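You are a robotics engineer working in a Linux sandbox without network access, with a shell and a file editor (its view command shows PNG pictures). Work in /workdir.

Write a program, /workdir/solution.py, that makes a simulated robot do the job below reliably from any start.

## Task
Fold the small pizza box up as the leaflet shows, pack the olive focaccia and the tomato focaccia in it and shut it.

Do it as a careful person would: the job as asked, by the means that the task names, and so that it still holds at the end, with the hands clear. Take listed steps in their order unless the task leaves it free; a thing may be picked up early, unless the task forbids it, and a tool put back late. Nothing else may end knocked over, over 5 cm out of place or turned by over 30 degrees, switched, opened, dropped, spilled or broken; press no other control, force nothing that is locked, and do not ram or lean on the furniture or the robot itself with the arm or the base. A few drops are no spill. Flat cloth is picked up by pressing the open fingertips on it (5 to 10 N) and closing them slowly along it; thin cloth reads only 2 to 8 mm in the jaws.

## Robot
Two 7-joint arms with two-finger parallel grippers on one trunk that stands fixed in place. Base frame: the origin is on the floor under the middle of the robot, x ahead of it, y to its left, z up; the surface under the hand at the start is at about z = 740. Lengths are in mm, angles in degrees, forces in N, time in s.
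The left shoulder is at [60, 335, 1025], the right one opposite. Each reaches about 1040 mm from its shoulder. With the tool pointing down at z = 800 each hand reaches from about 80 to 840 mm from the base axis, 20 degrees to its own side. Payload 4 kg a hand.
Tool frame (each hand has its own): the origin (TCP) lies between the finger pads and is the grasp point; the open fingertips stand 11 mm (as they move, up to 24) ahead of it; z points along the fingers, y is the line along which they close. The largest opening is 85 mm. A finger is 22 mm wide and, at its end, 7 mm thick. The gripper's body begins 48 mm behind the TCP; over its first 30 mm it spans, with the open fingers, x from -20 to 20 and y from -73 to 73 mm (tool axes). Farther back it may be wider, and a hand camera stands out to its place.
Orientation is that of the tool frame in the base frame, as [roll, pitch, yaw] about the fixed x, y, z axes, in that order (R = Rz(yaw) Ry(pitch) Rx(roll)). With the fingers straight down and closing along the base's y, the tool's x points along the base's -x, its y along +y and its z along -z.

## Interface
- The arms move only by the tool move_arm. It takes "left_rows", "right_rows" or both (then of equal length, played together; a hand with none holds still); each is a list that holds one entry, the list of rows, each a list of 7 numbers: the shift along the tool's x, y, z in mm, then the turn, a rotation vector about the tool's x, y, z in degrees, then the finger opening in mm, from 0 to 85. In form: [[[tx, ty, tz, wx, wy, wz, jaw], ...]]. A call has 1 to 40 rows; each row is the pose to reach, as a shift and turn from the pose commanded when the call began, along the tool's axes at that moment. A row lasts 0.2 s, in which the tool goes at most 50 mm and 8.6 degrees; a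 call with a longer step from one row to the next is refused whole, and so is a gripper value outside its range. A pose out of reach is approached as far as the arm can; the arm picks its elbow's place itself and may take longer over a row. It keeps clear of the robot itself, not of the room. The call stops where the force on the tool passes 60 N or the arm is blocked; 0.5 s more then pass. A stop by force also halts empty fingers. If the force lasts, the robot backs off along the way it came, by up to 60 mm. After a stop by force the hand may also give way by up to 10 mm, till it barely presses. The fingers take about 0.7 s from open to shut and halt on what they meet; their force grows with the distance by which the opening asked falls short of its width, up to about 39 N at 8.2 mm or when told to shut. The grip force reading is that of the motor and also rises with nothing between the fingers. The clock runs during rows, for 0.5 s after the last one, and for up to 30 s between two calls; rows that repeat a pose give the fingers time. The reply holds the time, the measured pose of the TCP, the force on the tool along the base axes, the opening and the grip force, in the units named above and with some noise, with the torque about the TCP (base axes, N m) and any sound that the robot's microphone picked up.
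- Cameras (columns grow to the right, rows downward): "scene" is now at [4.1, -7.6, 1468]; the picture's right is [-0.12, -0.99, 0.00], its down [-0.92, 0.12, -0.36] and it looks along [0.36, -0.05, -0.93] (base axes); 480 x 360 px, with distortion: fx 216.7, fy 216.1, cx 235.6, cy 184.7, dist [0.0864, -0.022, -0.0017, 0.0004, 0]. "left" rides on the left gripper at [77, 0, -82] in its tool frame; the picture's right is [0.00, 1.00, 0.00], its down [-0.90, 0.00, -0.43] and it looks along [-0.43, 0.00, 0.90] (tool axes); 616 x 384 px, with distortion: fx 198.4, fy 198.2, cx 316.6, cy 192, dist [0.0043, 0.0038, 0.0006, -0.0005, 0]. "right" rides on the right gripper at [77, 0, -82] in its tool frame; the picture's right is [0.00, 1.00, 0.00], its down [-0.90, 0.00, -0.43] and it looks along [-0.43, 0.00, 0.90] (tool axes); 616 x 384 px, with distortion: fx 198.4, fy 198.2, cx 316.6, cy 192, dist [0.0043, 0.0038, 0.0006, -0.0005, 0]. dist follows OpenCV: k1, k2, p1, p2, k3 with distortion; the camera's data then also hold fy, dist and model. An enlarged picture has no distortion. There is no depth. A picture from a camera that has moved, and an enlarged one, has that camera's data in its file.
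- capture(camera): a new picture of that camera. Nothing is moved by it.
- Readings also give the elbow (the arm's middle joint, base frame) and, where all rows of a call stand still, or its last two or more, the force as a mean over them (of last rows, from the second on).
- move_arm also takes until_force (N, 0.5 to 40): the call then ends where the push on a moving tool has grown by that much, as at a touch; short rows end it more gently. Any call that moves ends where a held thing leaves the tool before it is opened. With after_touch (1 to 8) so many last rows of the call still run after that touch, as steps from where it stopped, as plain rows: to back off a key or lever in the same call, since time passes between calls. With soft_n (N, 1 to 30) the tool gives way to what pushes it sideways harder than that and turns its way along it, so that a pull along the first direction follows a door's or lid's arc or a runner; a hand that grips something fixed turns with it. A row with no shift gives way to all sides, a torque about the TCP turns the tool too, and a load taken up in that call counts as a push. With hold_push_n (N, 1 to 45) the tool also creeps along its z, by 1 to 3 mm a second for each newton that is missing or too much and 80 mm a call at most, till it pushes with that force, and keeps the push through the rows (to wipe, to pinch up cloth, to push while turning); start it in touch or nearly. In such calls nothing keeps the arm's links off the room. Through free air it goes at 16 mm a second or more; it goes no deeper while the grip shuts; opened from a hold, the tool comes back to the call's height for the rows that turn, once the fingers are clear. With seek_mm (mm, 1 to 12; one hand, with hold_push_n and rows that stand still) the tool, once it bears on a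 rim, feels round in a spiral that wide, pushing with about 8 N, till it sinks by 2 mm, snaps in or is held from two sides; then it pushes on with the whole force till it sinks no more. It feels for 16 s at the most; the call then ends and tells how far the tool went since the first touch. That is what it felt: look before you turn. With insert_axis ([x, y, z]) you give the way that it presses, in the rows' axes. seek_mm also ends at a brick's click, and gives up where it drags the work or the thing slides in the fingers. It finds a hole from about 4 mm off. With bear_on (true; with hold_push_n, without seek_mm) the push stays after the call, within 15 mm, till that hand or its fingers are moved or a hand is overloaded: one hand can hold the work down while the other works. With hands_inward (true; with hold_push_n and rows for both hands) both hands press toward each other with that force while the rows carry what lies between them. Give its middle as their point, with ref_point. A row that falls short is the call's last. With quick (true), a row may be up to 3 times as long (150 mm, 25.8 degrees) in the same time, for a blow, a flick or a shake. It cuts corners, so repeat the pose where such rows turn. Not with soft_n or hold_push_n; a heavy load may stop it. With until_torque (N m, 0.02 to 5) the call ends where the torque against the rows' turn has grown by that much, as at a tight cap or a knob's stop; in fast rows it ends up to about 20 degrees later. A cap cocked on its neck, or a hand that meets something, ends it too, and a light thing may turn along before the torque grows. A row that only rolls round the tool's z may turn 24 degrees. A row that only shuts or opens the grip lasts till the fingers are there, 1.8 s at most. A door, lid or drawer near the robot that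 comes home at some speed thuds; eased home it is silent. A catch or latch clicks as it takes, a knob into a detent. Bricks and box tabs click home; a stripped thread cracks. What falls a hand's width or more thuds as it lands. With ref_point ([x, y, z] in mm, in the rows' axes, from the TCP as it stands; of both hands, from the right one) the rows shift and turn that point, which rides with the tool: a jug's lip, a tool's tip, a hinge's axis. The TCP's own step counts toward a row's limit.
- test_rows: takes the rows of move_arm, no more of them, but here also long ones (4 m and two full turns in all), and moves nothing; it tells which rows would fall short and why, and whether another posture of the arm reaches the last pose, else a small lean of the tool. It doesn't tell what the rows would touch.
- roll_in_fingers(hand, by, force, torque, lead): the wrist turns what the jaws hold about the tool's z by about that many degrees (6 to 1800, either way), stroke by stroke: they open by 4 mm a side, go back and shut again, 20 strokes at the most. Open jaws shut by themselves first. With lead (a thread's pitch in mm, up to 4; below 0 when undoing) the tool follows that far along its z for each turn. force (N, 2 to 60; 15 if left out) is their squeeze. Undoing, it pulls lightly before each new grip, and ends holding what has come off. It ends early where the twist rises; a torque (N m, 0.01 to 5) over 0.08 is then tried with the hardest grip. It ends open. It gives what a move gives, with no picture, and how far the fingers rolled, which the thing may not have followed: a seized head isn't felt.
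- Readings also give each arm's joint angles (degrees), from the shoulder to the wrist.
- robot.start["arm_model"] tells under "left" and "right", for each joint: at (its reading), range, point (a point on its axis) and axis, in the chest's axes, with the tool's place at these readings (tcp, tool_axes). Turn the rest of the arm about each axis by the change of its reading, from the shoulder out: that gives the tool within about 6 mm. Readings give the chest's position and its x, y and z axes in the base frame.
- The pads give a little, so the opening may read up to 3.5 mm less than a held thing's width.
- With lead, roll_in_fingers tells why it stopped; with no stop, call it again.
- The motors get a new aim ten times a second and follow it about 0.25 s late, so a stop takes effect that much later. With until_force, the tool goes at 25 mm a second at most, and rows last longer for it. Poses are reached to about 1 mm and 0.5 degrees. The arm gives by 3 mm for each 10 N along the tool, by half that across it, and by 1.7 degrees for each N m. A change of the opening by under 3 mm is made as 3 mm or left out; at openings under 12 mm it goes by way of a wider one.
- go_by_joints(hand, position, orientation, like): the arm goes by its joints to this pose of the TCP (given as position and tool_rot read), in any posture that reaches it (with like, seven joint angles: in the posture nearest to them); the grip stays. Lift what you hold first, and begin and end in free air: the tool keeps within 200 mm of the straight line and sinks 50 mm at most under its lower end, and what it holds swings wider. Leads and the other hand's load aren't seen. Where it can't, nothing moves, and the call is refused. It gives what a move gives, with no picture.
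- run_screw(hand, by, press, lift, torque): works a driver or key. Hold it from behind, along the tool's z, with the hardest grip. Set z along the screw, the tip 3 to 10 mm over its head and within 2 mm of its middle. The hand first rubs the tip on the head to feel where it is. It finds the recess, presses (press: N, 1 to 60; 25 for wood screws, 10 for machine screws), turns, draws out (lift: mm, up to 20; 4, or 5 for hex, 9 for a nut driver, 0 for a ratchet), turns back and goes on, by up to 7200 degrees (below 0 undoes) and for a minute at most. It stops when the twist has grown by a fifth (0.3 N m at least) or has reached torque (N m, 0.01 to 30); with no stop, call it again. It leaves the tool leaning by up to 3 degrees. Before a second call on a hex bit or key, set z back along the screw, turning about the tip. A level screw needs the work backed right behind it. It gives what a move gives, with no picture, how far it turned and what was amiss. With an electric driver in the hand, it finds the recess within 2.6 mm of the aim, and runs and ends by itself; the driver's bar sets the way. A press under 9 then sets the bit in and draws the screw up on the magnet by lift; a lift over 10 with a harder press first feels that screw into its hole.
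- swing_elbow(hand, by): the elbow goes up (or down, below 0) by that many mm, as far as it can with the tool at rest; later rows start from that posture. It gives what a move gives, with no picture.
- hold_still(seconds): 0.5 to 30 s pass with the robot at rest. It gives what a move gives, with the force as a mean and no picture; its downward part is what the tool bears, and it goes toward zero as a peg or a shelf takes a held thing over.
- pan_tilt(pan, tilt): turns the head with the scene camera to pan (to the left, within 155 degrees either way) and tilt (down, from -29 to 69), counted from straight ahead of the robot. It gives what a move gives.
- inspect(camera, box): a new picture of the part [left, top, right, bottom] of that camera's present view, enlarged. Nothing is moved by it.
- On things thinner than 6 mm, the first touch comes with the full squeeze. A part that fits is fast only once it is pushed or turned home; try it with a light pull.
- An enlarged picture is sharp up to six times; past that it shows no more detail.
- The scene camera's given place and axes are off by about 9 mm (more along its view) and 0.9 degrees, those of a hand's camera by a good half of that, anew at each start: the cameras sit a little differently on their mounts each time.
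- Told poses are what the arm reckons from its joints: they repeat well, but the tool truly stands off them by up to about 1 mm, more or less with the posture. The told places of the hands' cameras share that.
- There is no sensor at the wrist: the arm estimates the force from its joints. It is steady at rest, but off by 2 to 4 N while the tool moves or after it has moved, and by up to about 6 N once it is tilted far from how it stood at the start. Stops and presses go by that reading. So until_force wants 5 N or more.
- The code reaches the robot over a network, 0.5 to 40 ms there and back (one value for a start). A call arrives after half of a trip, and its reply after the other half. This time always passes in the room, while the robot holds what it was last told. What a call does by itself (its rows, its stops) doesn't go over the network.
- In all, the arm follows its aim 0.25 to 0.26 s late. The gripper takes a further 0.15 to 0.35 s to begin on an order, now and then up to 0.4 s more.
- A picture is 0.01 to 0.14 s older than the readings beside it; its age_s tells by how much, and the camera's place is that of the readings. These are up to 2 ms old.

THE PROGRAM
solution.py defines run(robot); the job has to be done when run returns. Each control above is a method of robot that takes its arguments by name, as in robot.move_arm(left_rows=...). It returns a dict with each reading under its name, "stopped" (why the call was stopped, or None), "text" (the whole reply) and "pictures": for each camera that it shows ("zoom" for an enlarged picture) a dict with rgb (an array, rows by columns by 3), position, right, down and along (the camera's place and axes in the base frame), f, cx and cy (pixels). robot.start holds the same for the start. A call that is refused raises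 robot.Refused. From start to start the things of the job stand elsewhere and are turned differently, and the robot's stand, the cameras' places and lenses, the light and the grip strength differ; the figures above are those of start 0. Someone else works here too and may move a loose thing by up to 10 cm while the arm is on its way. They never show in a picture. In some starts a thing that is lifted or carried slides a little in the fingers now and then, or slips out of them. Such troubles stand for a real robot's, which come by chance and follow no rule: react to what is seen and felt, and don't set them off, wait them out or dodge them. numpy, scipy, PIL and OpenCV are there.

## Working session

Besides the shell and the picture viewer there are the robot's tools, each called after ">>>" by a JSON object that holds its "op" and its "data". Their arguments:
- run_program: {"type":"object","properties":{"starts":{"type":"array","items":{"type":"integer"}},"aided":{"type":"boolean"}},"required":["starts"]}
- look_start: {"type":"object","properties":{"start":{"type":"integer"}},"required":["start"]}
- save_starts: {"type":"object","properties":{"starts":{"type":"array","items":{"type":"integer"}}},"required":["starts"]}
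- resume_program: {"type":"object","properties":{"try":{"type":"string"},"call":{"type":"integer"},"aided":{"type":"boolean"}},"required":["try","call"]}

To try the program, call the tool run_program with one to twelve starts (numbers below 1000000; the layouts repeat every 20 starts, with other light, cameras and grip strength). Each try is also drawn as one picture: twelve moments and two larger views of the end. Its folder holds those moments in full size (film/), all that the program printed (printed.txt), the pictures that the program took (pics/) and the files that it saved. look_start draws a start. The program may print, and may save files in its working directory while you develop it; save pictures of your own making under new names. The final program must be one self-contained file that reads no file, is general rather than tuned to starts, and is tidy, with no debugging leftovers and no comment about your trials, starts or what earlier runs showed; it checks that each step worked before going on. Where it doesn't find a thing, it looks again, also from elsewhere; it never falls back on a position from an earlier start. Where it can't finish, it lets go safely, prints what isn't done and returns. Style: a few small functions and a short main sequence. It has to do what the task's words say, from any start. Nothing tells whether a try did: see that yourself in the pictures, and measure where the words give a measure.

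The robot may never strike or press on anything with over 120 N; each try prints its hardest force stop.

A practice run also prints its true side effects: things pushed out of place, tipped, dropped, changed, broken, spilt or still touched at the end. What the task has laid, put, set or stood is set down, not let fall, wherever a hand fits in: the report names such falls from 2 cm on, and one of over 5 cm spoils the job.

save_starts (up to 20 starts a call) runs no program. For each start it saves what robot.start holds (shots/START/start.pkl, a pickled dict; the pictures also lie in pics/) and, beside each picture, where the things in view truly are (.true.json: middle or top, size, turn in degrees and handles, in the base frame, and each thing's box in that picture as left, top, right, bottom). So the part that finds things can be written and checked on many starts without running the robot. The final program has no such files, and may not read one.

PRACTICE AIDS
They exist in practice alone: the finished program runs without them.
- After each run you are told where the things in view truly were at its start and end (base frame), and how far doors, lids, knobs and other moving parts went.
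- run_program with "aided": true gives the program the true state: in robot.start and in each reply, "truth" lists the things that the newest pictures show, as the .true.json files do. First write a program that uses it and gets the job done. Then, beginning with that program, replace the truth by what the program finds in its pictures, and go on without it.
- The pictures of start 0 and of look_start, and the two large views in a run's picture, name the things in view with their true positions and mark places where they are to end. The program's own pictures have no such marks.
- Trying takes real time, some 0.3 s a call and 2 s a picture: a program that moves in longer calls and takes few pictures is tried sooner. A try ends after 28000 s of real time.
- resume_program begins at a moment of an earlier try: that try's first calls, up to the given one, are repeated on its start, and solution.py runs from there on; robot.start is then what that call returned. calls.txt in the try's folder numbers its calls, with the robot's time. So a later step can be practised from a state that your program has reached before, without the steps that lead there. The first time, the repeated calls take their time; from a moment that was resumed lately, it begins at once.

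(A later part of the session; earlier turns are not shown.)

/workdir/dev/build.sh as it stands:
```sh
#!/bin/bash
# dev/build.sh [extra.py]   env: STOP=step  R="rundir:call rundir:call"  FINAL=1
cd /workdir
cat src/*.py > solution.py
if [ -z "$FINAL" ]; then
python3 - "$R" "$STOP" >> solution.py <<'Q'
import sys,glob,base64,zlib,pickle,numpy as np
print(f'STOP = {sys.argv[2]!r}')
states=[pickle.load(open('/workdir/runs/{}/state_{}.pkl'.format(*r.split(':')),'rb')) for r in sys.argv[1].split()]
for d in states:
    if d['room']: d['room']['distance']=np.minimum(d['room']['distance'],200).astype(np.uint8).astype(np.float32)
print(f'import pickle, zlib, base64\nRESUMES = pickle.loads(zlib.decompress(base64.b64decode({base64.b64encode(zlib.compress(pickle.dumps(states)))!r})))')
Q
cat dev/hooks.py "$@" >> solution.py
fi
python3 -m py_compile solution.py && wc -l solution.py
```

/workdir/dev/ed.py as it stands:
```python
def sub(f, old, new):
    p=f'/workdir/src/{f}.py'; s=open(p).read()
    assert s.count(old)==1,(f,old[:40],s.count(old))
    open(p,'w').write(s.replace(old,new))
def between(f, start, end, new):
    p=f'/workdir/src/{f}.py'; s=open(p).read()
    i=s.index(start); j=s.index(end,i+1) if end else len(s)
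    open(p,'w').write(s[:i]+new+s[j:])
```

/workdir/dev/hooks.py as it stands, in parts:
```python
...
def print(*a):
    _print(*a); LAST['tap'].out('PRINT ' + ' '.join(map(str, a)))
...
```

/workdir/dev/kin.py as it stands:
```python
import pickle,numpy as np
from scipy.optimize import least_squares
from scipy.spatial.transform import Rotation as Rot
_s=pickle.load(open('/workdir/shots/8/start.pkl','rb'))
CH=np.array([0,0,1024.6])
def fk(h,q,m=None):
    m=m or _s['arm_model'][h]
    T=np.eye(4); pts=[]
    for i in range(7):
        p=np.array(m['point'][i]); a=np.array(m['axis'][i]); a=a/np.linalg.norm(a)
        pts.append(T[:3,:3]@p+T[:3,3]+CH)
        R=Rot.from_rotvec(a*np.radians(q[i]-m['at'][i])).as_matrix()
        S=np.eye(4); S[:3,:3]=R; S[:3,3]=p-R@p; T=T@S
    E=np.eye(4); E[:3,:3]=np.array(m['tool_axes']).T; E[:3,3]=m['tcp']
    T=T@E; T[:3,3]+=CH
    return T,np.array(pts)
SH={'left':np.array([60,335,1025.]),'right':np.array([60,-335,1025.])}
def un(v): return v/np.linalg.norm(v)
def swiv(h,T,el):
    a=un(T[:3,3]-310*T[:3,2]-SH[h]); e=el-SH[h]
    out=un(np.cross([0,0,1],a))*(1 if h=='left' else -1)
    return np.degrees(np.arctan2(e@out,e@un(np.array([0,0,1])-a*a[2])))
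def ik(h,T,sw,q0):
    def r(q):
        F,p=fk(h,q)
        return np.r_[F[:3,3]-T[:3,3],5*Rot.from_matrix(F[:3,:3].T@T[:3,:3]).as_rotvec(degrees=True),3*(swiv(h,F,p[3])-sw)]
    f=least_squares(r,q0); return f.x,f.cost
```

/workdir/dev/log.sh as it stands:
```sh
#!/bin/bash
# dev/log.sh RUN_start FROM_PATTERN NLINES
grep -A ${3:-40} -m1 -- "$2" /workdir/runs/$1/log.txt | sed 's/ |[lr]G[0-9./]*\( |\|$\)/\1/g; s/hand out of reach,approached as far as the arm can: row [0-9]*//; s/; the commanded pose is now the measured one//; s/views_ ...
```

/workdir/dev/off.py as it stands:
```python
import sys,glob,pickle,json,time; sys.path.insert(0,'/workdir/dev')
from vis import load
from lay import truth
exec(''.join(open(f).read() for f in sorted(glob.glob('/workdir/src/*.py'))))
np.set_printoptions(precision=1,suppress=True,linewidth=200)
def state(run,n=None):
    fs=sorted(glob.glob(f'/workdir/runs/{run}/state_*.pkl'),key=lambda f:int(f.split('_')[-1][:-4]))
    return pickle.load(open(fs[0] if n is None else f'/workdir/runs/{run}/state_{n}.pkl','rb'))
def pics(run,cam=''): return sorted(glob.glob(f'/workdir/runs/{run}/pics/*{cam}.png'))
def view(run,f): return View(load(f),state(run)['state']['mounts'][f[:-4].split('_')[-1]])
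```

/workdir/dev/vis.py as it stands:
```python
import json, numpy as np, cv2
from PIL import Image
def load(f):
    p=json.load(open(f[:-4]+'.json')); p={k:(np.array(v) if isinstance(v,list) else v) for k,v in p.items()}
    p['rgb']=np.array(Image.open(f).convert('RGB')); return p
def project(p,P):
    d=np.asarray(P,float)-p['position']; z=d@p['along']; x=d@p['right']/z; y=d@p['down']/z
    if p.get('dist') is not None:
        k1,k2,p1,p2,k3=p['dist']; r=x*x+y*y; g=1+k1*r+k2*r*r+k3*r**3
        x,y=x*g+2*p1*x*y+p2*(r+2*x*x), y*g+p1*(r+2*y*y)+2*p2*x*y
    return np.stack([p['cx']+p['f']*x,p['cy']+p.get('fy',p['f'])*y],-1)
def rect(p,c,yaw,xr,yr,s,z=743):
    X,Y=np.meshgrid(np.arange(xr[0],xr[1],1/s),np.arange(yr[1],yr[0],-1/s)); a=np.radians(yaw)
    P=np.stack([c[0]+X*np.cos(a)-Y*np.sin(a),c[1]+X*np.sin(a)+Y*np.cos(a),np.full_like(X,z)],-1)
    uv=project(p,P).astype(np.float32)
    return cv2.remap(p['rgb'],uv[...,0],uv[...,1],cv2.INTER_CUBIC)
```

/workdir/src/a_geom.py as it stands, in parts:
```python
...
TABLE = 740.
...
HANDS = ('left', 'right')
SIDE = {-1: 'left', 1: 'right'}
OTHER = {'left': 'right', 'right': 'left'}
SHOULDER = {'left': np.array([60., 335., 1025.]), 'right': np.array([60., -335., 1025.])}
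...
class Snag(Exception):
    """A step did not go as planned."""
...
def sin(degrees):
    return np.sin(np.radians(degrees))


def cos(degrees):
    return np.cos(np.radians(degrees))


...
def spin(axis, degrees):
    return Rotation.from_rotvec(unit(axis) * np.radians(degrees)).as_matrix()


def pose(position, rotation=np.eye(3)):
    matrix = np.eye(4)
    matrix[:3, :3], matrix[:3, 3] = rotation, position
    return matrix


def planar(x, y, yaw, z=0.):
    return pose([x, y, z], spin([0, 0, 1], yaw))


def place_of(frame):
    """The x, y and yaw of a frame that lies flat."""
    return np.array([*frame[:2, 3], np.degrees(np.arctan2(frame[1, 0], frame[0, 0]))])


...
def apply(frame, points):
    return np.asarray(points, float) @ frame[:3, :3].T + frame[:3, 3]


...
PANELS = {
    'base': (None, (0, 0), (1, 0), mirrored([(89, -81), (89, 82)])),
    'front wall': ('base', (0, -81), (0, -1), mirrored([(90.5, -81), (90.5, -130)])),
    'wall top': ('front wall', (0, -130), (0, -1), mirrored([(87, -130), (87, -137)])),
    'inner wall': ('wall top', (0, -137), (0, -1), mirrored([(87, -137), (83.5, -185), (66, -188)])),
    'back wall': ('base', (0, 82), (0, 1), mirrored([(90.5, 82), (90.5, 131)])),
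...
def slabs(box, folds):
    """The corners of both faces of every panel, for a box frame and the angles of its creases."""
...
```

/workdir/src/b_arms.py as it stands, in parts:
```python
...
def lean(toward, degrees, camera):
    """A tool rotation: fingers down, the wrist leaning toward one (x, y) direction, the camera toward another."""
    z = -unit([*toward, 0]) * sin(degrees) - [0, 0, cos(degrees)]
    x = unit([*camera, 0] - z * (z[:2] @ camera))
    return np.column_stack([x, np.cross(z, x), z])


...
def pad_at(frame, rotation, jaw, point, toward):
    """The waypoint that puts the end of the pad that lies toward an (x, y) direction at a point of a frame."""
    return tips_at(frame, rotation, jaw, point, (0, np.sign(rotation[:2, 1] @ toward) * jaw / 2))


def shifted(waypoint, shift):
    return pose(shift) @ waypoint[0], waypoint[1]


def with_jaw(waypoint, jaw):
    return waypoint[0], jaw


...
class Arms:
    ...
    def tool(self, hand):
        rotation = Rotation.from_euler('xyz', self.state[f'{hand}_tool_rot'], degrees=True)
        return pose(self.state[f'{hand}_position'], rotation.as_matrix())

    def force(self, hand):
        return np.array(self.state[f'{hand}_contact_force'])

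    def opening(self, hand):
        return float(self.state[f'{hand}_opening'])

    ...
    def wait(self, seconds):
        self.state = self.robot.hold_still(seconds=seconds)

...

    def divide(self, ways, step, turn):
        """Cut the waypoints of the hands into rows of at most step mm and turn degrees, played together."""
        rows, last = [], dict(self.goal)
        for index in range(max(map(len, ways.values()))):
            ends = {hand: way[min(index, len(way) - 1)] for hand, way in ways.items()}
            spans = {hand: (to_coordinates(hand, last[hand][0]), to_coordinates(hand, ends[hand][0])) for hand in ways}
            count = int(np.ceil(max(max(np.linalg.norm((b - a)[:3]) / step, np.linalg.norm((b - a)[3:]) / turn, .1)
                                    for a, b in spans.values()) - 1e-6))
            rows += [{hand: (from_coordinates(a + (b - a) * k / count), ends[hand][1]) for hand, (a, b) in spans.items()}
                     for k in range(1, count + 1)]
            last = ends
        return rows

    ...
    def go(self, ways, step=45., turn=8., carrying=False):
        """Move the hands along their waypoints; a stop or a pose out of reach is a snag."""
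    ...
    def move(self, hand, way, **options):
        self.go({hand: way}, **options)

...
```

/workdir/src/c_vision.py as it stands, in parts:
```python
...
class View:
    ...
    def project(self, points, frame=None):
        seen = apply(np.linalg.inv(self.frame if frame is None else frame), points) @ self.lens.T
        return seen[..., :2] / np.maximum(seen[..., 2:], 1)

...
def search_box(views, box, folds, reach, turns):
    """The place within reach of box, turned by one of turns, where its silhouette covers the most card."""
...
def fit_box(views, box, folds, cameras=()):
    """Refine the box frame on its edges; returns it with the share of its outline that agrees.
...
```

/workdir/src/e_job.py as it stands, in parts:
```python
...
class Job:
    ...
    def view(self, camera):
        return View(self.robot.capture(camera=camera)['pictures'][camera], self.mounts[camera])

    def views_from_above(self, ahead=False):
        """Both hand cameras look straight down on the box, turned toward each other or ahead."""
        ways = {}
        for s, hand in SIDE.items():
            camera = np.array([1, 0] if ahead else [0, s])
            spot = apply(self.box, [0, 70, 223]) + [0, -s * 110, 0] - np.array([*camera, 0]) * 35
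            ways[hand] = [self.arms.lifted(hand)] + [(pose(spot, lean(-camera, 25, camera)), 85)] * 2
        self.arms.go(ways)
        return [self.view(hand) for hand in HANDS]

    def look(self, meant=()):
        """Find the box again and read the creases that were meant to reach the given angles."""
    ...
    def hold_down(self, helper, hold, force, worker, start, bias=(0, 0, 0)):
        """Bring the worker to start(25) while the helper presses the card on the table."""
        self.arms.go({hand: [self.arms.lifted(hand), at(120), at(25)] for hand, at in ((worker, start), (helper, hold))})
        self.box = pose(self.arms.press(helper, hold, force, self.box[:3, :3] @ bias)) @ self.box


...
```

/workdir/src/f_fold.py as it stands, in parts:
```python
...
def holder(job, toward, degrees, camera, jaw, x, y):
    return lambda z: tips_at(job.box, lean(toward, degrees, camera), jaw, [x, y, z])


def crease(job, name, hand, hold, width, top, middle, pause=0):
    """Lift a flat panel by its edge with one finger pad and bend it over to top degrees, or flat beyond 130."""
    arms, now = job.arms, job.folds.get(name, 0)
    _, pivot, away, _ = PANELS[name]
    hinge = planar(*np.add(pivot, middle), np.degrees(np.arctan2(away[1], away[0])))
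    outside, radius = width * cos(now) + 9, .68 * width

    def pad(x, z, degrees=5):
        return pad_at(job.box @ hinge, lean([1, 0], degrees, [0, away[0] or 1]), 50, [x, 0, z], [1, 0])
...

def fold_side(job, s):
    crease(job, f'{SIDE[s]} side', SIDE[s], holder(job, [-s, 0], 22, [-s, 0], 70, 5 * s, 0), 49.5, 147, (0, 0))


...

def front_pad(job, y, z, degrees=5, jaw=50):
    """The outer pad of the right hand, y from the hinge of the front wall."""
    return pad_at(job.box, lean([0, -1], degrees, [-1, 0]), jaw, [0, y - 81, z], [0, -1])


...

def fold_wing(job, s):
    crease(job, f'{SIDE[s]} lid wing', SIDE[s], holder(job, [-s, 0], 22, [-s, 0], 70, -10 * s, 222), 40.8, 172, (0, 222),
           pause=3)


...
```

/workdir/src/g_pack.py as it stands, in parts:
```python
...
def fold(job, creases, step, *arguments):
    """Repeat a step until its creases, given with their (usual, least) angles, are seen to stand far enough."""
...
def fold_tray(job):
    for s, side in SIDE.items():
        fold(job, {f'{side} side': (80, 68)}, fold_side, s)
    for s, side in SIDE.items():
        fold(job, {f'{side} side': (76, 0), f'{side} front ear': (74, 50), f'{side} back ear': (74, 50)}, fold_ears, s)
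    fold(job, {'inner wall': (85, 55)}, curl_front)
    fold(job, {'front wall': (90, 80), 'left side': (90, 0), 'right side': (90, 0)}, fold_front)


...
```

```bash
cd /workdir; grep -n "edge(angle, 14, 3.5)" runs/045_start7/solution.py; L=$(grep -n "edge(angle, 14, 3.5)" runs/045_start7/solution.py | cut -d: -f1); for s in 0 3 7 9 13 15 16; do grep "crease:$L " runs/045_start$s/log.txt | sed 's/ |[lr]G[0-9./]*//g; s/TEXT.*//; s/crease:[0-9]* //; s/box=([^)]*)//; s/E\[[^]]*\]//' | tr '\n' ';' ; echo; done; dev/log.sh 045_start7 "## raise_back" 36 130 | tail -22
```

```text
720:        arms.move(hand, [edge(angle, 14, 3.5) for angle in range(4, 45, 4)])
31 LS=46 |lF[0,17,9] |rF[-3,-7,34];47 RS=43 |lF[-3,6,34] |rF[1,-18,9] ;
73 LS=46 |lF[-2,16,10] |rF[-3,-8,30];89 RS=42  |lF[-3,4,34] |rF[-1,-14,6];186 LLW=42 |lF[-1,13,5] |rF[-5,-4,30];203 RLW=40  |lF[-5,4,31] |rF[-2,-13,5];220 LF=52 |lF[9,3,5] |rF[-8,-2,32];
29 LS=46 |lF[1,15,7] |rF[-2,-10,30];45 RS=44 |lF[0,2,34] |rF[-2,-15,9];174 LLW=45 |lF[1,14,3] |rF[-4,-6,30];191 RLW=42 |lF[-1,2,31] |rF[-3,-14,6];208 LF=49 |lF[10,2,2] |rF[-5,-4,29];
31 LS=48 |lF[2,13,7] |rF[-7,-8,31];47 RS=43  |lF[-2,6,32] |rF[-6,-16,10];
49 LS=46 |lF[-1,14,6] |rF[-4,-9,32];65 RS=44  |lF[-4,5,32] |rF[-2,-15,6];
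25 LS=44 |lF[0,13,8] |rF[-3,-4,31];41 RS=45 |lF[-4,7,29] |rF[-2,-14,7];
55 LS=46 |lF[2,11,5] |rF[-4,-10,29];71 RS=43  |lF[0,4,31] |rF[-4,-14,8];
230 look:604 box=(384,206,742,-89) E[46,30]
231 look:604  E[54,33] |lF[1,-1,-3]
233 == look t=475 box=[384.2,205.1,-89.0] err=[0.9,0.2,-0.0] LF=54/57 share=0.93
234 hold_down:623  E[16,-9]
235 hold_down:623  E[12,-17]
236 press:277 box=(389,207,741,-89) |rF[-3,2,11]
237 press:279 box=(390,207,741,-89) |rF[-4,-2,32]
238 raise_back:847 L=1 LF=88 |lF[14,-1,-1] |rF[-4,-3,32]
239 raise_back:849 BW=15 L=36 LF=50 |lF[6,0,-3] |rF[-4,-2,32]
240 raise_back:849 BW=88 L=18 LF=17 box=(390,207,742,-89) E[-3,-18] |lF[5,5,-8] |rF[-4,-2,32]
241 raise_back:853 box=(390,207,741,-90) |lF[5,4,-7] |rF[-4,-3,32]
242 raise_back:854 BW=43 L=24 LF=41 box=(391,207,741,-90) E[9,-18] |lF[3,2,2] |rF[-4,-2,32]
243 raise_back:855 BW=42 LF=42 |rF[-3,-2,32]
244 look:604 BW=41 L=14 box=(390,204,741,-89) E[34,25]
247 == look t=510 box=[389.5,203.2,-89.2] err=[0.8,-0.5,-0.2] L=10/14 share=0.77
247 ## pack
248 foc []
249 foc [[503.7,-7.7,88.8],[505.4,-91.4,91.7]]
250 loose_focaccias:901  E[42,2]
251 foc [[511.2,-4.7,90.0],[511.1,-86.5,91.8]]
252 pick:912  E[41,12] |lF[3,0,-2]
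253 foc [[513.2,-5.9,88.2],[515.7,-86.7,92.9]]
```

```bash
cd /workdir; dev/log.sh 045_start7 "## pack" 80 130; ls runs/045_start7/pics | tail -22 | tr '\n' ' '
```

```text
247 ## pack
248 foc []
249 foc [[503.7,-7.7,88.8],[505.4,-91.4,91.7]]
250 loose_focaccias:901  E[42,2]
251 foc [[511.2,-4.7,90.0],[511.1,-86.5,91.8]]
252 pick:912  E[41,12] |lF[3,0,-2]
253 foc [[513.2,-5.9,88.2],[515.7,-86.7,92.9]]
254 pick:922  |lF[3,0,-2]
255 pick:923 olive=(511,-6,758,-92) |lF[3,0,-2]
256 place:937 olive=(511,-6,787,-92) |lF[3,0,-2]
257 place:938 olive=(389,236,809,-90) |lF[3,0,-2]
258 foc []
259 place:944 olive=(390,236,810,-90) |lF[3,0,-2]
260 lay_down:928 olive=(390,236,763,-90) |lF[3,0,-2]
261 lay_down:929 olive=(390,236,753,-90) |lF[3,0,-2]
262 lay_down:930 olive=(390,236,752,-90) |lF[3,0,-2]
263 look:604  E[42,34]
265 == look t=535 box=[389.3,203.3,-89.1] err=[0.7,-0.7,-0.1] L=10/14 share=0.76
266 foc [[393.0,234.8,90.0]]
267 foc [[505.3,-91.3,91.8]]
268 loose_focaccias:901  E[42,3]
269 foc [[511.3,-89.6,92.5]]
270 pick:912  E[42,14]
271 foc [[513.6,-90.2,91.8]]
273 pick:923 tomat=(512,-90,758,-88) |rG43.2/2 TEXT stopped in row 5 (right hand): the held thing left the tool
274 pick:923  |rF[-1,0,3]
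275 place:937 tomat=(512,-91,787,-88)
276 place:938 tomat=(391,170,810,-89)
277 foc []
279 lay_down:928 tomat=(390,170,764,-89)
280 lay_down:929 tomat=(391,170,752,-89)
281 lay_down:930 tomat=(391,169,752,-89)
282 look:604  E[42,35]
284 == look t=560 box=[389.4,203.3,-89.1] err=[0.7,-0.6,-0.1] L=10/14 share=0.76
285 foc [[393.9,234.8,90.0],[393.9,169.5,90.0]]
285 ## shut ()
286 lower_lid:990  E[8,45]
287 lower_lid:990  |rF[0,-3,-1]
288 press:277 olive=(390,237,753,-90) box=(389,204,741,-90) tomat=(391,170,752,-89) |rF[2,-4,16]
289 press:279 box=(389,204,742,-90) |rF[1,-3,20]
290 lower_lid:993  |rF[1,-3,20]
291 lower_lid:994 BW=80 L=23 |lF[4,1,-1] |rF[1,-3,20]
292 lower_lid:996 BW=88 L=27 |lF[4,2,-1] |rF[1,-3,20]
293 lower_lid:996 BW=91 L=34 tomat=(391,170,753,-89) |lF[3,1,1] |rF[1,-3,20]
294 lower_lid:996 L=45 |lF[3,-1,0] |rF[1,-3,20]
295 lower_lid:996 L=53 |lF[3,1,1] |rF[2,-3,20]
296 lower_lid:999 L=64 box=(389,205,742,-89) |lF[4,0,0] |rF[1,-3,20]
297 lower_lid:1001 olive=(389,236,752,-89) box=(389,204,741,-89) tomat=(390,169,752,-89) E[7,4]
298 tuck_flap:1012  E[7,17]
299 tuck_flap:1013 BW=87 L=66 LF=106 |lF[5,0,5] |rF[-4,0,-2]
300 tuck_flap:1015 BW=89 L=70 LF=108 |lF[3,0,4] |rF[-3,0,-2]
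301 tuck_flap:1015 BW=90 L=74 LF=109 |lF[5,0,4]
302 tuck_flap:1015 BW=89 L=79 LF=104 |lF[4,0,5] |rF[-3,0,-2]
303 tuck_flap:1015 BW=87 L=85 LF=92 RBE=94 tomat=(391,169,752,-89) |lF[6,0,4] |rF[-4,-1,-1]
304 tuck_flap:1015 BW=88 LBE=90 L=92 LF=88 olive=(386,236,752,-89) RBE=90 box=(385,204,741,-89) tomat=(388,169,752,-89)
305 tuck_flap:1016 LF=87 tomat=(387,169,752,-89) |lF[3,-2,-1]
306 tuck_flap:1017 LBE=89 |lF[3,-2,-2]
307 tuck_flap:1019 LS=90 L=95 LF=85 RS=90 |lF[3,-2,-1] |rF[1,-3,11]
308 tuck_flap:1020 RBE=89 |lF[4,-2,-1]
309 look:604  E[33,11]
310 look:604  E[44,11]
312 == look t=609 box=[388.0,203.4,-89.0] err=[0.7,3.0,0.0] LBE=95/89 RBE=95/89 LLW=90/99 RLW=90/99 L=90/95 share=0.72
306_right.json 306_right.png 307_right.json 307_right.png 308_scene.json 308_scene.png 310_right.json 310_right.png 312_right.json 312_right.png 318_right.json 318_right.png 324_left.json 324_left.png 325_right.json 325_right.png 326_right.json 326_right.png 354_left.json 354_left.png 355_right.json 355_right.png 
```

```bash
cd /workdir; cat > /tmp/e1.py <<'EOF'
exec(open('dev/ed.py').read())
between('f_fold', 'def crease(', 'def fold_side', '''def crease(job, name, hand, hold, width, top, middle=(0, 0), pause=0, tilt=24):
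    """Lift a flat panel by its edge with one finger pad and bend it over to top degrees, or flat beyond 130."""
    arms, now = job.arms, job.folds.get(name, 0)
    _, pivot, away, _ = PANELS[name]
    hinge = planar(*np.add(pivot, middle), np.degrees(np.arctan2(away[1], away[0])))
    outside, radius = width * cos(now) + 9, .68 * width

    def pad(x, z, degrees=5, jaw=50):
        return pad_at(job.box @ hinge, lean([1, 0], degrees, [0, sum(away)]), jaw, [x, 0, z], [1, 0])

    def edge(angle, bite, drop):
        return pad(width * cos(angle) - bite, width * sin(angle) - drop)

    def face(angle):
        degrees, jaw = (np.interp(angle, [90, 135], span) for span in ([8, tilt], [50, 34]))
        return pad(radius * cos(angle + 6), 1.5 + radius * sin(angle + 6), degrees, jaw)

    job.hold_down(OTHER[hand], hold, 38, hand, lambda z: pad(outside, z), [3 * away[0], 3 * away[1], 0])
    if now < 12:
        arms.move(hand, [pad(outside, 6), pad(outside, -3.5)], step=7)
        arms.move(hand, [edge(0, 14, 3.5)], step=5)
        arms.move(hand, [edge(angle, 14, 3.5) for angle in range(4, 45, 4)])
        if arms.force(hand) @ (job.box @ hinge)[:3, 0] < 5:
            raise Snag(f'the edge of the {name} slipped off the finger')
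    arms.move(hand, [pad(outside - 1, 22), pad(outside - 1, 2)], step=12)
    arms.move(hand, [pad(outside - 16, 2)] + [edge(angle, 8, width * .29) for angle in range(26, 67, 8) if angle > now]
              + [face(angle) for angle in np.linspace(85, min(top, 138), 6)], step=7)
    if top > 130:
        arms.move(hand, [pad(-radius, z, tilt, 34) for z in (16, np.interp(top, [147, 172], [0, -4]))], step=3)
    if pause:
        arms.wait(pause)
    arms.move(hand, [face(min(top, 130)), pad(0, radius, 10), pad(27, radius, 5), pad(28, 75, 5)], step=14)


''')
sub('f_fold', "49.5, 147, (0, 0))", "49.5, 147)")
between('f_fold', 'def front_pad(', 'def fold_wing', '''def base_holder(job):
    return holder(job, [0, 1], 15, [0, 1], 50, 0, 40)


def curl_front(job):
    """Curl the inner wall over, so that a finger can come down on it once the front wall stands."""
    crease(job, 'inner wall', 'right', base_holder(job), 48, 147, pause=2, tilt=10)


def front_pad(job, y, z, degrees, jaw):
    """The outer pad of the right hand, y from the hinge of the front wall; the wrist leans away from the left arm."""
    rotation = lean([0, -1], degrees, [-1, 0]) @ spin([0, 1, 0], 18)
    return pad_at(job.box, rotation, jaw, [20, y - 81, z + 3], [0, -1])


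def raise_front(job):
    """Push the front wall up with the outer pad, until the inner finger hangs over the inner wall."""
    def pad(angle, gap=0, above=0):
        return front_pad(job, np.interp(angle, [0, 45, 88], [9, 5, -4]) - 56 * cos(angle + 6) - gap,
                         56 * sin(angle + 6) - np.interp(angle, [0, 88], [4, 13]) + above,
                         np.interp(angle, [0, 88], [15, 30]), 85)

    first = max(job.folds.get('front wall', 0) - 12, 0)
    job.hold_down('left', base_holder(job), 35, 'right', lambda z: pad(first, 35, z - 12), (0, -3, 0))
    job.arms.move('right', [pad(first, 21), pad(first, 15, -1)], step=8)
    job.arms.move('right', [pad(first)], step=5)
    for angles in ((5, 10, 15, 20, 28, 36, 44), (52, 60, 68, 76, 82, 88)):
        job.arms.move('right', [pad(max(angle, first)) for angle in angles], step=8)


def pinch_front(job, z, degrees, gap, jaw):
    y = min(0, (52 - z) * np.tan(np.radians(degrees))) - 1.5
    return with_jaw(front_pad(job, y, z, degrees, gap), jaw)


def double_front(job):
    """Bring the inner wall down over the ears and pinch it shut; rocking the hand eases its tabs over the base."""
    for stop in ((-3, 44, 30, 44), (-9, 40, 18, 40), (-9, 33, 8, 34), (-7, 26, 0, 32)):
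        job.arms.move('right', [front_pad(job, *stop)] * 2, step=6)
    for _ in range(3):
        for stop in ((12, -12, 32, 32), (12, -12, 22, 22), (11, -12, 16, 10), (10, -6, 13, 0), (9, 0, 9, 0), (8, 5, 9, 0),
                     (8, 0, 9, 0)):
            job.arms.move('right', [pinch_front(job, *stop)] * 3, step=6)
        if 6 < job.arms.opening('right') < 12.5:
            return
    raise Snag('the inner wall does not close on the ears')


def lock_front(job):
    """Press on the wall top with the left hand, which drives the tabs into their slots."""
    arms, top = job.arms, holder(job, [-1, 0], 35, [0, 1], 0, -55, -77)
    arms.move('left', [shifted(arms.goal['left'], [0, 0, 25])], step=10)
    arms.move('left', [holder(job, [-1, 0], 25, [0, 1], 0, -55, 20)(100), top(90), top(68)], step=25)
    arms.go({'left': [top(32)], 'right': [pinch_front(job, 2, 0, 9, 0)]}, step=5)
    arms.move('right', [pinch_front(job, 12, 0, 9, 30)] * 4 + [pinch_front(job, 80, 0, 30, 30)], step=20)
    arms.move('left', [top(70)], step=12)


def fold_front(job):
    raise_front(job)
    job.folds.update(dict.fromkeys(('wall top', 'inner wall', 'left front ear', 'right front ear'), 90))
    double_front(job)
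    lock_front(job)


''')
# elbows
sub('b_arms', '''    def divide(self''', '''    def spread(self):
        """Swing the elbows back out, with the hands where they are."""
        for hand in HANDS:
            with contextlib.suppress(self.robot.Refused):
                self.state = self.robot.go_by_joints(
                    hand=hand, position=self.state[f'{hand}_position'], orientation=self.state[f'{hand}_tool_rot'],
                    like=[-20, 46, -58, 78, 16, 64, self.state[f'{hand}_joint angles'][6]])
                self.goal[hand] = self.tool(hand), self.goal[hand][1]

    def divide(self''')
sub('e_job', '''        self.arms.go(ways)
        return [self.view(hand) for hand in HANDS]''', '''        self.arms.go(ways)
        self.arms.spread()
        return [self.view(hand) for hand in HANDS]''')
sub('g_pack', "{'inner wall': (85, 55)}", "{'inner wall': (90, 60)}")
EOF
python3 /tmp/e1.py
cat > dev/x1.py <<'EOF'
def main(job):
    job.look()
    fold(job, {'inner wall': (90, 60)}, curl_front)
    fold(job, {'front wall': (90, 80), 'left side': (90, 0), 'right side': (90, 0)}, fold_front)
EOF
R="045_start15:78 045_start0:84 045_start13:102 045_start16:108 045_start3:127 045_start7:82 045_start9:84" dev/build.sh dev/x1.py; python3 -c "
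import pickle; s=pickle.load(open('shots/8/start.pkl','rb')); print([k for k in s if 'joint' in k], type(s['left_position']))"; sed -n '76,80p' runs/045_start15/calls.txt | cut -c1-100
```

```text
1196 solution.py
['left_joint angles', 'right_joint angles'] <class 'list'>
76 175.2 s move_arm
77 175.3 s capture
78 175.3 s capture
79 180.1 s move_arm
80 181.6 s move_arm
```

>>> {"op": "resume_program", "data": {"try": "045_start15", "call": 78, "aided": true}}

```text
start 15: the program ran to its end; ended at 295 s after 74 calls; force stops 1, the hardest at 63 N; side effects: none; picture: runs/046_start15/film.png
truly, at the start (base frame, mm): small pizza box middle [499.0, 70.0, 741.0], turned -122.0 degrees; olive focaccia middle [399.0, -223.0, 758.0], turned -20.0 degrees; small pizza box inside top [500.0, 69.0, 743.0], turned -122.0 degrees; tomato focaccia middle [478.0, -249.0, 758.0], turned -16.0 degrees; small pizza box left side middle [560.0, 166.0, 741.0], turned to 0.0 degrees (shut 90.0, open 0.0); small pizza box back wall middle [588.0, 13.0, 741.0], turned to -0.0 degrees (shut 90.0, open 0.0); small pizza box left back ear middle [649.0, 109.0, 741.0], turned to 0.0 degrees (shut 90.0, open 0.0); small pizza box front wall middle [409.0, 127.0, 741.0], turned to -0.0 degrees (shut 90.0, open 0.0); small pizza box left front ear middle [469.0, 223.0, 741.0], turned to -0.0 degrees (shut 90.0, open 0.0); small pizza box wall top middle [386.0, 142.0, 741.0], turned to -0.0 degrees (shut 90.0, open 0.0); small pizza box right side middle [438.0, -26.0, 741.0], turned to 0.0 degrees (shut 90.0, open 0.0); small pizza box inner wall middle [362.0, 157.0, 741.0], turned to 0.0 degrees (shut 90.0, open 0.0); small pizza box right back ear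 middle [527.0, -82.0, 741.0], turned to 0.0 degrees (shut 90.0, open 0.0); small pizza box right front ear middle [347.0, 32.0, 741.0], turned to -0.0 degrees (shut 90.0, open 0.0); small pizza box lid middle [674.0, -41.0, 741.0], turned to 0.0 degrees (shut 90.0, open 0.0); small pizza box left lid wing middle [732.0, 44.0, 741.0], turned to 0.0 degrees (shut 90.0, open 0.0)
truly, at the end (base frame, mm): small pizza box middle [531.0, 20.0, 742.0], turned -92.0 degrees; olive focaccia middle [399.0, -223.0, 758.0], turned -20.0 degrees; small pizza box inside top [532.0, 20.0, 743.0], turned -92.0 degrees; tomato focaccia middle [478.0, -249.0, 758.0], turned -16.0 degrees; small pizza box right back ear middle [614.0, -46.0, 766.0], turned to 74.1 degrees (shut 90.0, open 0.0); small pizza box left side middle [534.0, 109.0, 766.0], turned to 90.3 degrees (shut 90.0, open 0.0); small pizza box right side middle [527.0, -69.0, 766.0], turned to 90.3 degrees (shut 90.0, open 0.0); small pizza box left back ear middle [619.0, 79.0, 766.0], turned to 73.1 degrees (shut 90.0, open 0.0); small pizza box right lid wing middle [737.0, -92.0, 742.0], turned to 0.0 degrees (shut 90.0, open 0.0); small pizza box back wall middle [637.0, 15.0, 742.0], turned to -0.1 degrees (shut 90.0, open 0.0); small pizza box left lid wing middle [745.0, 114.0, 742.0], turned to 0.2 degrees (shut 90.0, open 0.0); small pizza box wall top middle [452.0, 23.0, 791.0], turned to 88.6 degrees (shut 90.0, open 0.0); small pizza box inner wall middle [456.0, 23.0, 767.0], turned to 90.6 degrees (shut 90.0, open 0.0); small pizza box front wall middle [449.0, 23.0, 766.0], turned to 89.4 degrees (shut 90.0, open 0.0); small pizza box lid middle [738.0, 11.0, 741.0], turned to 0.0 degrees (shut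 90.0, open 0.0); focaccia board middle [439.0, -236.0, 744.0], turned -18.0 degrees
truly, parts that move: small pizza box left side turns from 90 (shut) to 0 (open) degrees: 0 at the start, 0 to 145.4 on the way, 90.3 at the end; small pizza box back wall turns from 90 (shut) to 0 (open) degrees: -0 at the start, -0.9 to 1.2 on the way, -0.1 at the end; small pizza box left back ear turns from 90 (shut) to 0 (open) degrees: 0 at the start, -27 to 145.8 on the way, 73.1 at the end; small pizza box front wall turns from 90 (shut) to 0 (open) degrees: -0 at the start, -0 to 94 on the way, 89.4 at the end; small pizza box left front ear turns from 90 (shut) to 0 (open) degrees: -0 at the start, -27 to 146.6 on the way, 89.6 at the end; small pizza box wall top turns from 90 (shut) to 0 (open) degrees: -0 at the start, -0 to 89.9 on the way, 88.6 at the end; small pizza box right side turns from 90 (shut) to 0 (open) degrees: 0 at the start, 0 to 146.7 on the way, 90.3 at the end; small pizza box inner wall turns from 90 (shut) to 0 (open) degrees: 0 at the start, 0 to 154.6 on the way, 90.6 at the end
fold_front: stopped in row 3 (right hand): the force on the tool passed its limit at 63 N (the readings are from after the stop); the commanded pose is now the measured one
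```

```bash
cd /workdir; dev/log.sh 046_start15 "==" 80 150
```

```text
86 == look t=181 box=[529.7,22.2,-92.0] err=[-1.3,1.6,-0.0] LFE=68/74 share=0.99
86 ## curl_front ()
87 hold_down:633  E[22,24] |rF[-1,-1,3]
88 press:286 box=(528,21,741,-92) |lF[-4,2,18] |rF[-1,-1,3]
89 press:288  |lF[-2,2,31] |rF[-2,-1,3]
90 crease:729  |lF[-2,2,31] |rF[-1,-1,8]
91 crease:730  |lF[-1,2,30] |rF[-17,-2,9]
92 crease:731 IW=24 box=(531,20,741,-92) WT=16 |lF[3,1,28] |rF[-13,-1,6]
93 crease:734 IW=7 WT=2 |lF[3,1,29] |rF[0,1,3]
94 crease:735 FW=1 IW=125 WT=14 |lF[3,1,29] |rF[-5,-1,2]
95 crease:738 FW=0 IW=155 WT=24 |lF[3,1,29] |rF[-2,0,11]
96 crease:740 IW=154 WT=26 |lF[3,1,29] |rF[-2,0,12]
97 crease:741 IW=88 LS=73 RS=63 WT=10 |lF[3,1,29]
98 look:613 RFE=72 box=(528,22,742,-92) |lF[-2,2,3] TEXT stopped in row 3 (left hand): the held thing left the tool
99 look:613  E[44,44]
103 == look t=214 box=[529.5,24.0,-92.3] err=[-2.0,1.4,-0.3] LS=76/73 RS=76/63 LFE=68/74 IW=98/88 share=0.79
103 ## fold_front ()
104 hold_down:633  E[18,1] |lF[-2,0,4]
105 press:286 box=(528,22,741,-92) |lF[-4,1,18]
106 press:288  |lF[-2,2,31]
107 raise_front:788  |lF[-2,2,31]
108 raise_front:789 box=(530,21,741,-92) |lF[-1,2,30] |rF[-10,-1,3]
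109 raise_front:791 FW=37 IW=87 RFE=74 box=(531,21,741,-92) WT=13 |lF[2,2,28] |rF[-13,-2,6]
110 raise_front:791 FW=84 IW=73 LFE=96 LS=72 RFE=103 RS=68 box=(532,21,741,-92) WT=8 E[18,-14] |lF[3,1,28] |rF[-5,0,3]
111 double_front:802 FW=85 IW=72 LFE=95 LS=74 RFE=99 RS=72 |lF[2,1,28] |rF[0,1,3]
112 double_front:802 IW=75 LFE=96 RFE=100 RS=73 E[17,4] |lF[3,1,28] |rF[4,0,16]
113 double_front:802 FW=91 IW=78 LFE=104 LS=76 RFE=109 RS=75 WT=7 E[17,20] |lF[3,2,28] |rF[10,-4,30]
114 double_front:802 FW=94 IW=80 LFE=109 LS=79 RFE=115 RS=79 WT=9 E[18,29] |lF[3,1,27] |rF[8,-6,44]
115 double_front:806 FW=91 IW=87 LFE=92 RFE=92 box=(538,21,741,-91) WT=11 |lF[-2,1,7] |rF[-3,-2,4] |rG32.0/1 TEXT stops so far: 1,the hardest at 63 N 
PRINT fold_front: stopped in row 3 (right hand): the force on the tool passed its limit at 63 N (the readings are from after the stop)
116 let_go:278 FW=49 IW=88 LFE=78 RFE=78 |lF[-1,1,6] TEXT stops so far: 1,the hardest at 63 N
117 let_go:278 box=(538,22,742,-91) TEXT stops so far: 1,the hardest at 63 N
118 look:613  E[39,46] TEXT stops so far: 1,the hardest at 63 N
119 spread:221  TEXT stops so far: 1,the hardest at 63 N
120 spread:221  TEXT stops so far: 1,the hardest at 63 N
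122 == look t=246 box=[534.4,29.6,-92.5] err=[-7.5,-3.8,-1.5] LS=88/79 RS=70/79 LFE=90/78 RFE=90/78 WT=90/11 FW=42/49 share=0.66
123 hold_down:633 FW=48 IW=89 E[17,-6] |lF[1,0,3] TEXT stops so far: 1,the hardest at 63 N
124 press:286 IW=88 LFE=77 box=(538,22,741,-91) |lF[-3,2,17] |lG51.7/3 TEXT stops so far: 1,the hardest at 63 N
125 press:288  |lF[0,2,30] |lG54.0/8 TEXT stops so far: 1,the hardest at 63 N
126 raise_front:788  |lF[0,2,31] |lG54.0/8 TEXT stops so far: 1,the hardest at 63 N
127 raise_front:789  |lF[0,2,30] |lG54.0/8 TEXT stops so far: 1,the hardest at 63 N
128 raise_front:791  |lF[0,2,31] |lG54.0/8 TEXT stops so far: 1,the hardest at 63 N
129 raise_front:791 FW=84 IW=79 LFE=91 LS=76 RFE=91 RS=76 WT=9 E[18,-17] |lF[1,2,30] |rF[-3,-1,1] TEXT stops so far: 1,the hardest at 63 N
130 double_front:802 FW=81 LFE=87 LS=78 RFE=87 RS=78 WT=8 |lF[1,2,31] |lG54.0/9 TEXT stops so far: 1,the hardest at 63 N
131 double_front:802 FW=79 IW=87 LFE=88 RFE=88 WT=9 E[18,5] |lF[1,2,31] |rF[1,-1,8] |rG41.2/3 TEXT stops so far: 1,the hardest at 63 N
132 double_front:802 FW=82 IW=106 LS=85 RS=85 box=(538,21,741,-91) WT=10 E[18,26] |lF[-1,2,5] |rG35.3/2 TEXT stops so far: 1,the hardest at 63 N / sto
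133 double_front:802 FW=83 IW=109 LFE=89 LS=86 RFE=89 RS=86 WT=11 |lF[-4,3,35] |rF[7,-2,7] |rG36.0/5 TEXT stops so far: 1,the hardest at 63 N
134 double_front:802 FW=90 IW=133 LFE=90 LS=89 RFE=90 RS=89 WT=16 E[18,36] |lF[-4,2,35] |rF[3,-1,3] |rG32.4/1 TEXT stops so far: 1,the hardest at 63 N
135 double_front:806 FW=91 IW=134 LS=90 RS=90 WT=25 E[18,46] |lF[-4,2,35] |rF[5,0,3] |rG33.1/2 TEXT stops so far: 1,the hardest at 63 N
136 double_front:806 IW=132 box=(537,21,741,-91) WT=30 |lF[-4,2,35] |rF[14,2,0] |rG27.2/12 TEXT stops so far: 1,the hardest at 63 N
137 double_front:806 BW=1 IW=128 box=(535,20,742,-91,1) WT=42 |lF[-6,2,37] |rF[16,2,-1] |rG22.9/21 TEXT stops so far: 1,the hardest at 63 N
138 double_front:806 IW=125 box=(535,20,743,-91,1) WT=52 |lF[-6,2,38] |rF[12,-1,0] |rG12.1/24 TEXT stops so far: 1,the hardest at 63 N
139 double_front:806 BW=0 IW=122 box=(535,20,742,-91) WT=57 E[18,35] |lF[-7,2,36] |rF[11,0,-2] |rG9.5/25 TEXT stops so far: 1,the hardest at 63 N
140 double_front:806 FW=90 box=(535,20,741,-91) WT=56 |lF[-7,2,37] |rF[13,-1,0] |rG11.2/24 TEXT stops so far: 1,the hardest at 63 N
141 double_front:806 FW=91 IW=121 WT=58 |lF[-7,3,36] |rF[8,1,-2] |rG9.5/25 TEXT stops so far: 1,the hardest at 63 N
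142 lock_front:815 box=(533,21,744,-92) |rG9.2/24 TEXT stops so far: 1,the hardest at 63 N / stopped in row 3 (left hand): the held thing left the too
143 lock_front:815 BW=-1 FW=90 box=(531,20,745,-92) WT=59 |lF[0,-2,3] |rG9.2/25 TEXT stops so far: 1,the hardest at 63 N
144 lock_front:816 IW=120 box=(531,20,746,-92) E[32,35] |rG9.2/25 TEXT stops so far: 1,the hardest at 63 N
145 lock_front:817 BW=0 IW=101 box=(532,19,742,-92) WT=80 |lF[-3,4,54] |rF[3,-2,1] |rG9.2/24 TEXT heard: click,click / stops so far: 1,the hardest at 
146 lock_front:818 FW=91 IW=90 box=(531,19,742,-92) WT=90 |lF[-2,3,51] TEXT stops so far: 1,the hardest at 63 N
147 lock_front:819 FW=89 IW=91 box=(531,20,742,-92) WT=89 TEXT stops so far: 1,the hardest at 63 N
148 look:613  E[48,52] TEXT stops so far: 1,the hardest at 63 N
149 spread:221  TEXT stops so far: 1,the hardest at 63 N
150 spread:221  E[42,44] TEXT stops so far: 1,the hardest at 63 N
152 == look t=295 box=[531.0,20.6,-92.1] err=[-0.6,-0.1,-0.1]  share=0.97
```

```bash
cd /workdir; ls runs/046_start15/pics | tr '\n' ' '; cat > /tmp/t.py <<'EOF'
exec(open('/workdir/dev/off.py').read())
run='046_start15'
fs=pics(run); 
st=state(run,103)['state']
fl=[f for f in fs if 'left' in f]; fr=[f for f in fs if 'right' in f]
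views=[view(run,fl[-2]),view(run,fr[-2])]
folds={**st['folds'],**dict.fromkeys(('wall top', 'inner wall', 'left front ear', 'right front ear','front wall','left side','right side'), 90)}
true=planar(538,22,-91,TABLE)
b=search_box(views,st['box'],folds,130,range(-24,25,6)); print(place_of(np.linalg.inv(true)@b))
b,sh=fit_box(views,b,folds); print(place_of(np.linalg.inv(true)@b),sh)
ims=[]
for v,f in zip(views,(fl[-2],fr[-2])):
    im=cv2.resize(cv2.imread(f),None,fx=2,fy=2)
    for s in slabs(b,folds):
        cv2.polylines(im,[np.int32(v.project(s[1])*2)],True,(0,0,255),1)
    ims.append(im[100:700,250:1000])
cv2.imwrite('/tmp/m.png',np.hstack(ims))
EOF
python3 /tmp/t.py
```

```text
103_right.json 103_right.png 105_left.json 105_left.png 106_right.json 106_right.png 110_left.json 110_left.png 111_right.json 111_right.png 130_left.json 130_left.png 131_right.json 131_right.png 152_left.json 152_left.png 153_right.json 153_right.png 185_left.json 185_left.png 186_right.json 186_right.png [-6.  -0.6 -1.3]
[-8.   1.7 -1.7] 0.5307167235494881
```

View /tmp/m.png

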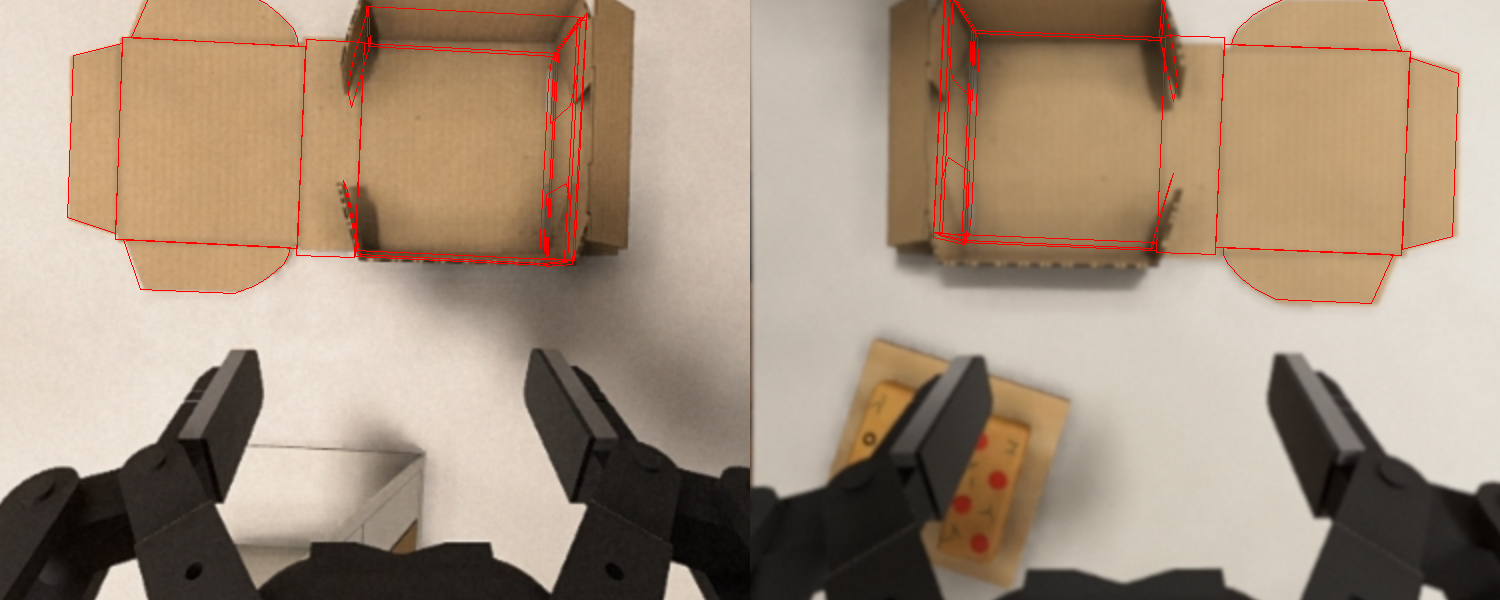

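```bash
cd /workdir; cat > /tmp/t.py <<'EOF'
exec(open('/workdir/dev/off.py').read())
import kin
np.set_printoptions(precision=0)
for place in ((530,21,-92),(440,190,-90),(434,305,-99),(515,82,-94)):
    B=planar(*place,TABLE)
    for aside,deg in ((0,30),(10,30),(18,30),(18,0),(18,-12)):
        T,_=pad_at(B,lean([0,-1],deg,[-1,0])@spin([0,1,0],aside),85 if deg==30 else 30,[20,-81,45],[0,-1])
        q=np.array([-3,48,-53,72,18,59,50.]); out=''
        for sw in (60,40,20,0,-20):
            q,c=kin.ik('right',T,sw,q); out+=f' sw{sw}: j2={q[1]:.0f} j4={q[3]:.0f} j6={q[5]:.0f}'
        print(place,aside,deg,'w-ls',round(np.linalg.norm(T[:3,3]-310*T[:3,2]-SHOULDER['left'])),out)
B=planar(440,190,-90,TABLE)
for s,h in SIDE.items():
    cam=np.array([0,s]); T=pose(apply(B,[0,70,223])+[0,-s*110,0]-np.array([*cam,0])*35,lean(-cam,25,cam)); q=np.array([-20,46,-58,78,16,64,60.])
    for sw in (45,55,65): q,c=kin.ik(h,T,sw,q); print(h,sw,q)
EOF
python3 /tmp/t.py
```

```text
(530, 21, -92) 0 30 w-ls 425  sw60: j2=65 j4=108 j6=80 sw40: j2=53 j4=108 j6=61 sw20: j2=43 j4=109 j6=43 sw0: j2=39 j4=109 j6=26 sw-20: j2=42 j4=110 j6=14
(530, 21, -92) 10 30 w-ls 469  sw60: j2=64 j4=116 j6=70 sw40: j2=51 j4=116 j6=52 sw20: j2=41 j4=117 j6=33 sw0: j2=37 j4=118 j6=14 sw-20: j2=40 j4=118 j6=-5
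(530, 21, -92) 18 30 w-ls 506  sw60: j2=64 j4=121 j6=62 sw40: j2=51 j4=122 j6=45 sw20: j2=41 j4=122 j6=27 sw0: j2=36 j4=123 j6=14 sw-20: j2=40 j4=124 j6=19
(530, 21, -92) 18 0 w-ls 596  sw60: j2=64 j4=101 j6=50 sw40: j2=52 j4=101 j6=36 sw20: j2=43 j4=102 j6=29 sw0: j2=39 j4=103 j6=32 sw-20: j2=42 j4=103 j6=45
(530, 21, -92) 18 -12 w-ls 642  sw60: j2=67 j4=89 j6=57 sw40: j2=57 j4=89 j6=48 sw20: j2=49 j4=90 j6=45 sw0: j2=46 j4=91 j6=50 sw-20: j2=48 j4=91 j6=60
(440, 190, -90) 0 30 w-ls 248  sw60: j2=68 j4=87 j6=85 sw40: j2=58 j4=87 j6=69 sw20: j2=51 j4=87 j6=55 sw0: j2=48 j4=88 j6=42 sw-20: j2=50 j4=89 j6=35
(440, 190, -90) 10 30 w-ls 289  sw60: j2=67 j4=98 j6=77 sw40: j2=55 j4=98 j6=59 sw20: j2=47 j4=99 j6=42 sw0: j2=43 j4=99 j6=26 sw-20: j2=46 j4=100 j6=17
(440, 190, -90) 18 30 w-ls 325  sw60: j2=66 j4=106 j6=70 sw40: j2=54 j4=106 j6=53 sw20: j2=45 j4=107 j6=35 sw0: j2=42 j4=107 j6=17 sw-20: j2=44 j4=108 j6=-3
(440, 190, -90) 18 0 w-ls 420  sw60: j2=66 j4=91 j6=53 sw40: j2=55 j4=92 j6=39 sw20: j2=47 j4=92 j6=30 sw0: j2=43 j4=93 j6=31 sw-20: j2=46 j4=94 j6=42
(440, 190, -90) 18 -12 w-ls 470  sw60: j2=69 j4=82 j6=55 sw40: j2=59 j4=82 j6=45 sw20: j2=52 j4=83 j6=43 sw0: j2=49 j4=83 j6=47 sw-20: j2=51 j4=84 j6=57
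(434, 305, -99) 0 30 w-ls 180  sw60: j2=76 j4=47 j6=90 sw40: j2=70 j4=47 j6=81 sw20: j2=66 j4=48 j6=73 sw0: j2=64 j4=49 j6=67 sw-20: j2=65 j4=49 j6=64
(434, 305, -99) 10 30 w-ls 186  sw60: j2=73 j4=65 j6=81 sw40: j2=65 j4=66 j6=69 sw20: j2=59 j4=66 j6=57 sw0: j2=57 j4=67 j6=48 sw-20: j2=58 j4=68 j6=43
(434, 305, -99) 18 30 w-ls 204  sw60: j2=71 j4=77 j6=75 sw40: j2=62 j4=77 j6=60 sw20: j2=56 j4=78 j6=46 sw0: j2=53 j4=78 j6=34 sw-20: j2=55 j4=79 j6=27
(434, 305, -99) 18 0 w-ls 331  sw60: j2=70 j4=69 j6=58 sw40: j2=62 j4=69 j6=48 sw20: j2=56 j4=70 j6=41 sw0: j2=53 j4=71 j6=40 sw-20: j2=55 j4=71 j6=46
(434, 305, -99) 18 -12 w-ls 391  sw60: j2=72 j4=62 j6=58 sw40: j2=65 j4=62 j6=51 sw20: j2=59 j4=63 j6=48 sw0: j2=57 j4=64 j6=50 sw-20: j2=59 j4=64 j6=58
(515, 82, -94) 0 30 w-ls 364  sw60: j2=66 j4=98 j6=82 sw40: j2=55 j4=99 j6=65 sw20: j2=46 j4=99 j6=48 sw0: j2=43 j4=100 j6=33 sw-20: j2=45 j4=101 j6=24
(515, 82, -94) 10 30 w-ls 404  sw60: j2=65 j4=108 j6=73 sw40: j2=53 j4=108 j6=55 sw20: j2=44 j4=109 j6=37 sw0: j2=40 j4=109 j6=19 sw-20: j2=43 j4=110 j6=7
(515, 82, -94) 18 30 w-ls 439  sw60: j2=65 j4=115 j6=67 sw40: j2=53 j4=115 j6=49 sw20: j2=43 j4=115 j6=31 sw0: j2=38 j4=116 j6=13 sw-20: j2=42 j4=117 j6=-10
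(515, 82, -94) 18 0 w-ls 537  sw60: j2=65 j4=97 j6=51 sw40: j2=54 j4=97 j6=37 sw20: j2=45 j4=98 j6=29 sw0: j2=41 j4=98 j6=31 sw-20: j2=44 j4=99 j6=43
(515, 82, -94) 18 -12 w-ls 587  sw60: j2=68 j4=86 j6=55 sw40: j2=58 j4=86 j6=46 sw20: j2=50 j4=87 j6=43 sw0: j2=47 j4=88 j6=48 sw-20: j2=49 j4=88 j6=59
left 45 [-54.  45. -66.  90.  16.  67.  80.]
left 55 [-56.  50. -76.  90.  26.  70.  71.]
left 65 [-57.  56. -85.  90.  34.  74.  64.]
right 45 [ -3.  47. -62.  81.  27.  55.  35.]
right 55 [ -6.  53. -72.  81.  38.  59.  28.]
right 65 [ -7.  58. -81.  81.  48.  64.  22.]
```

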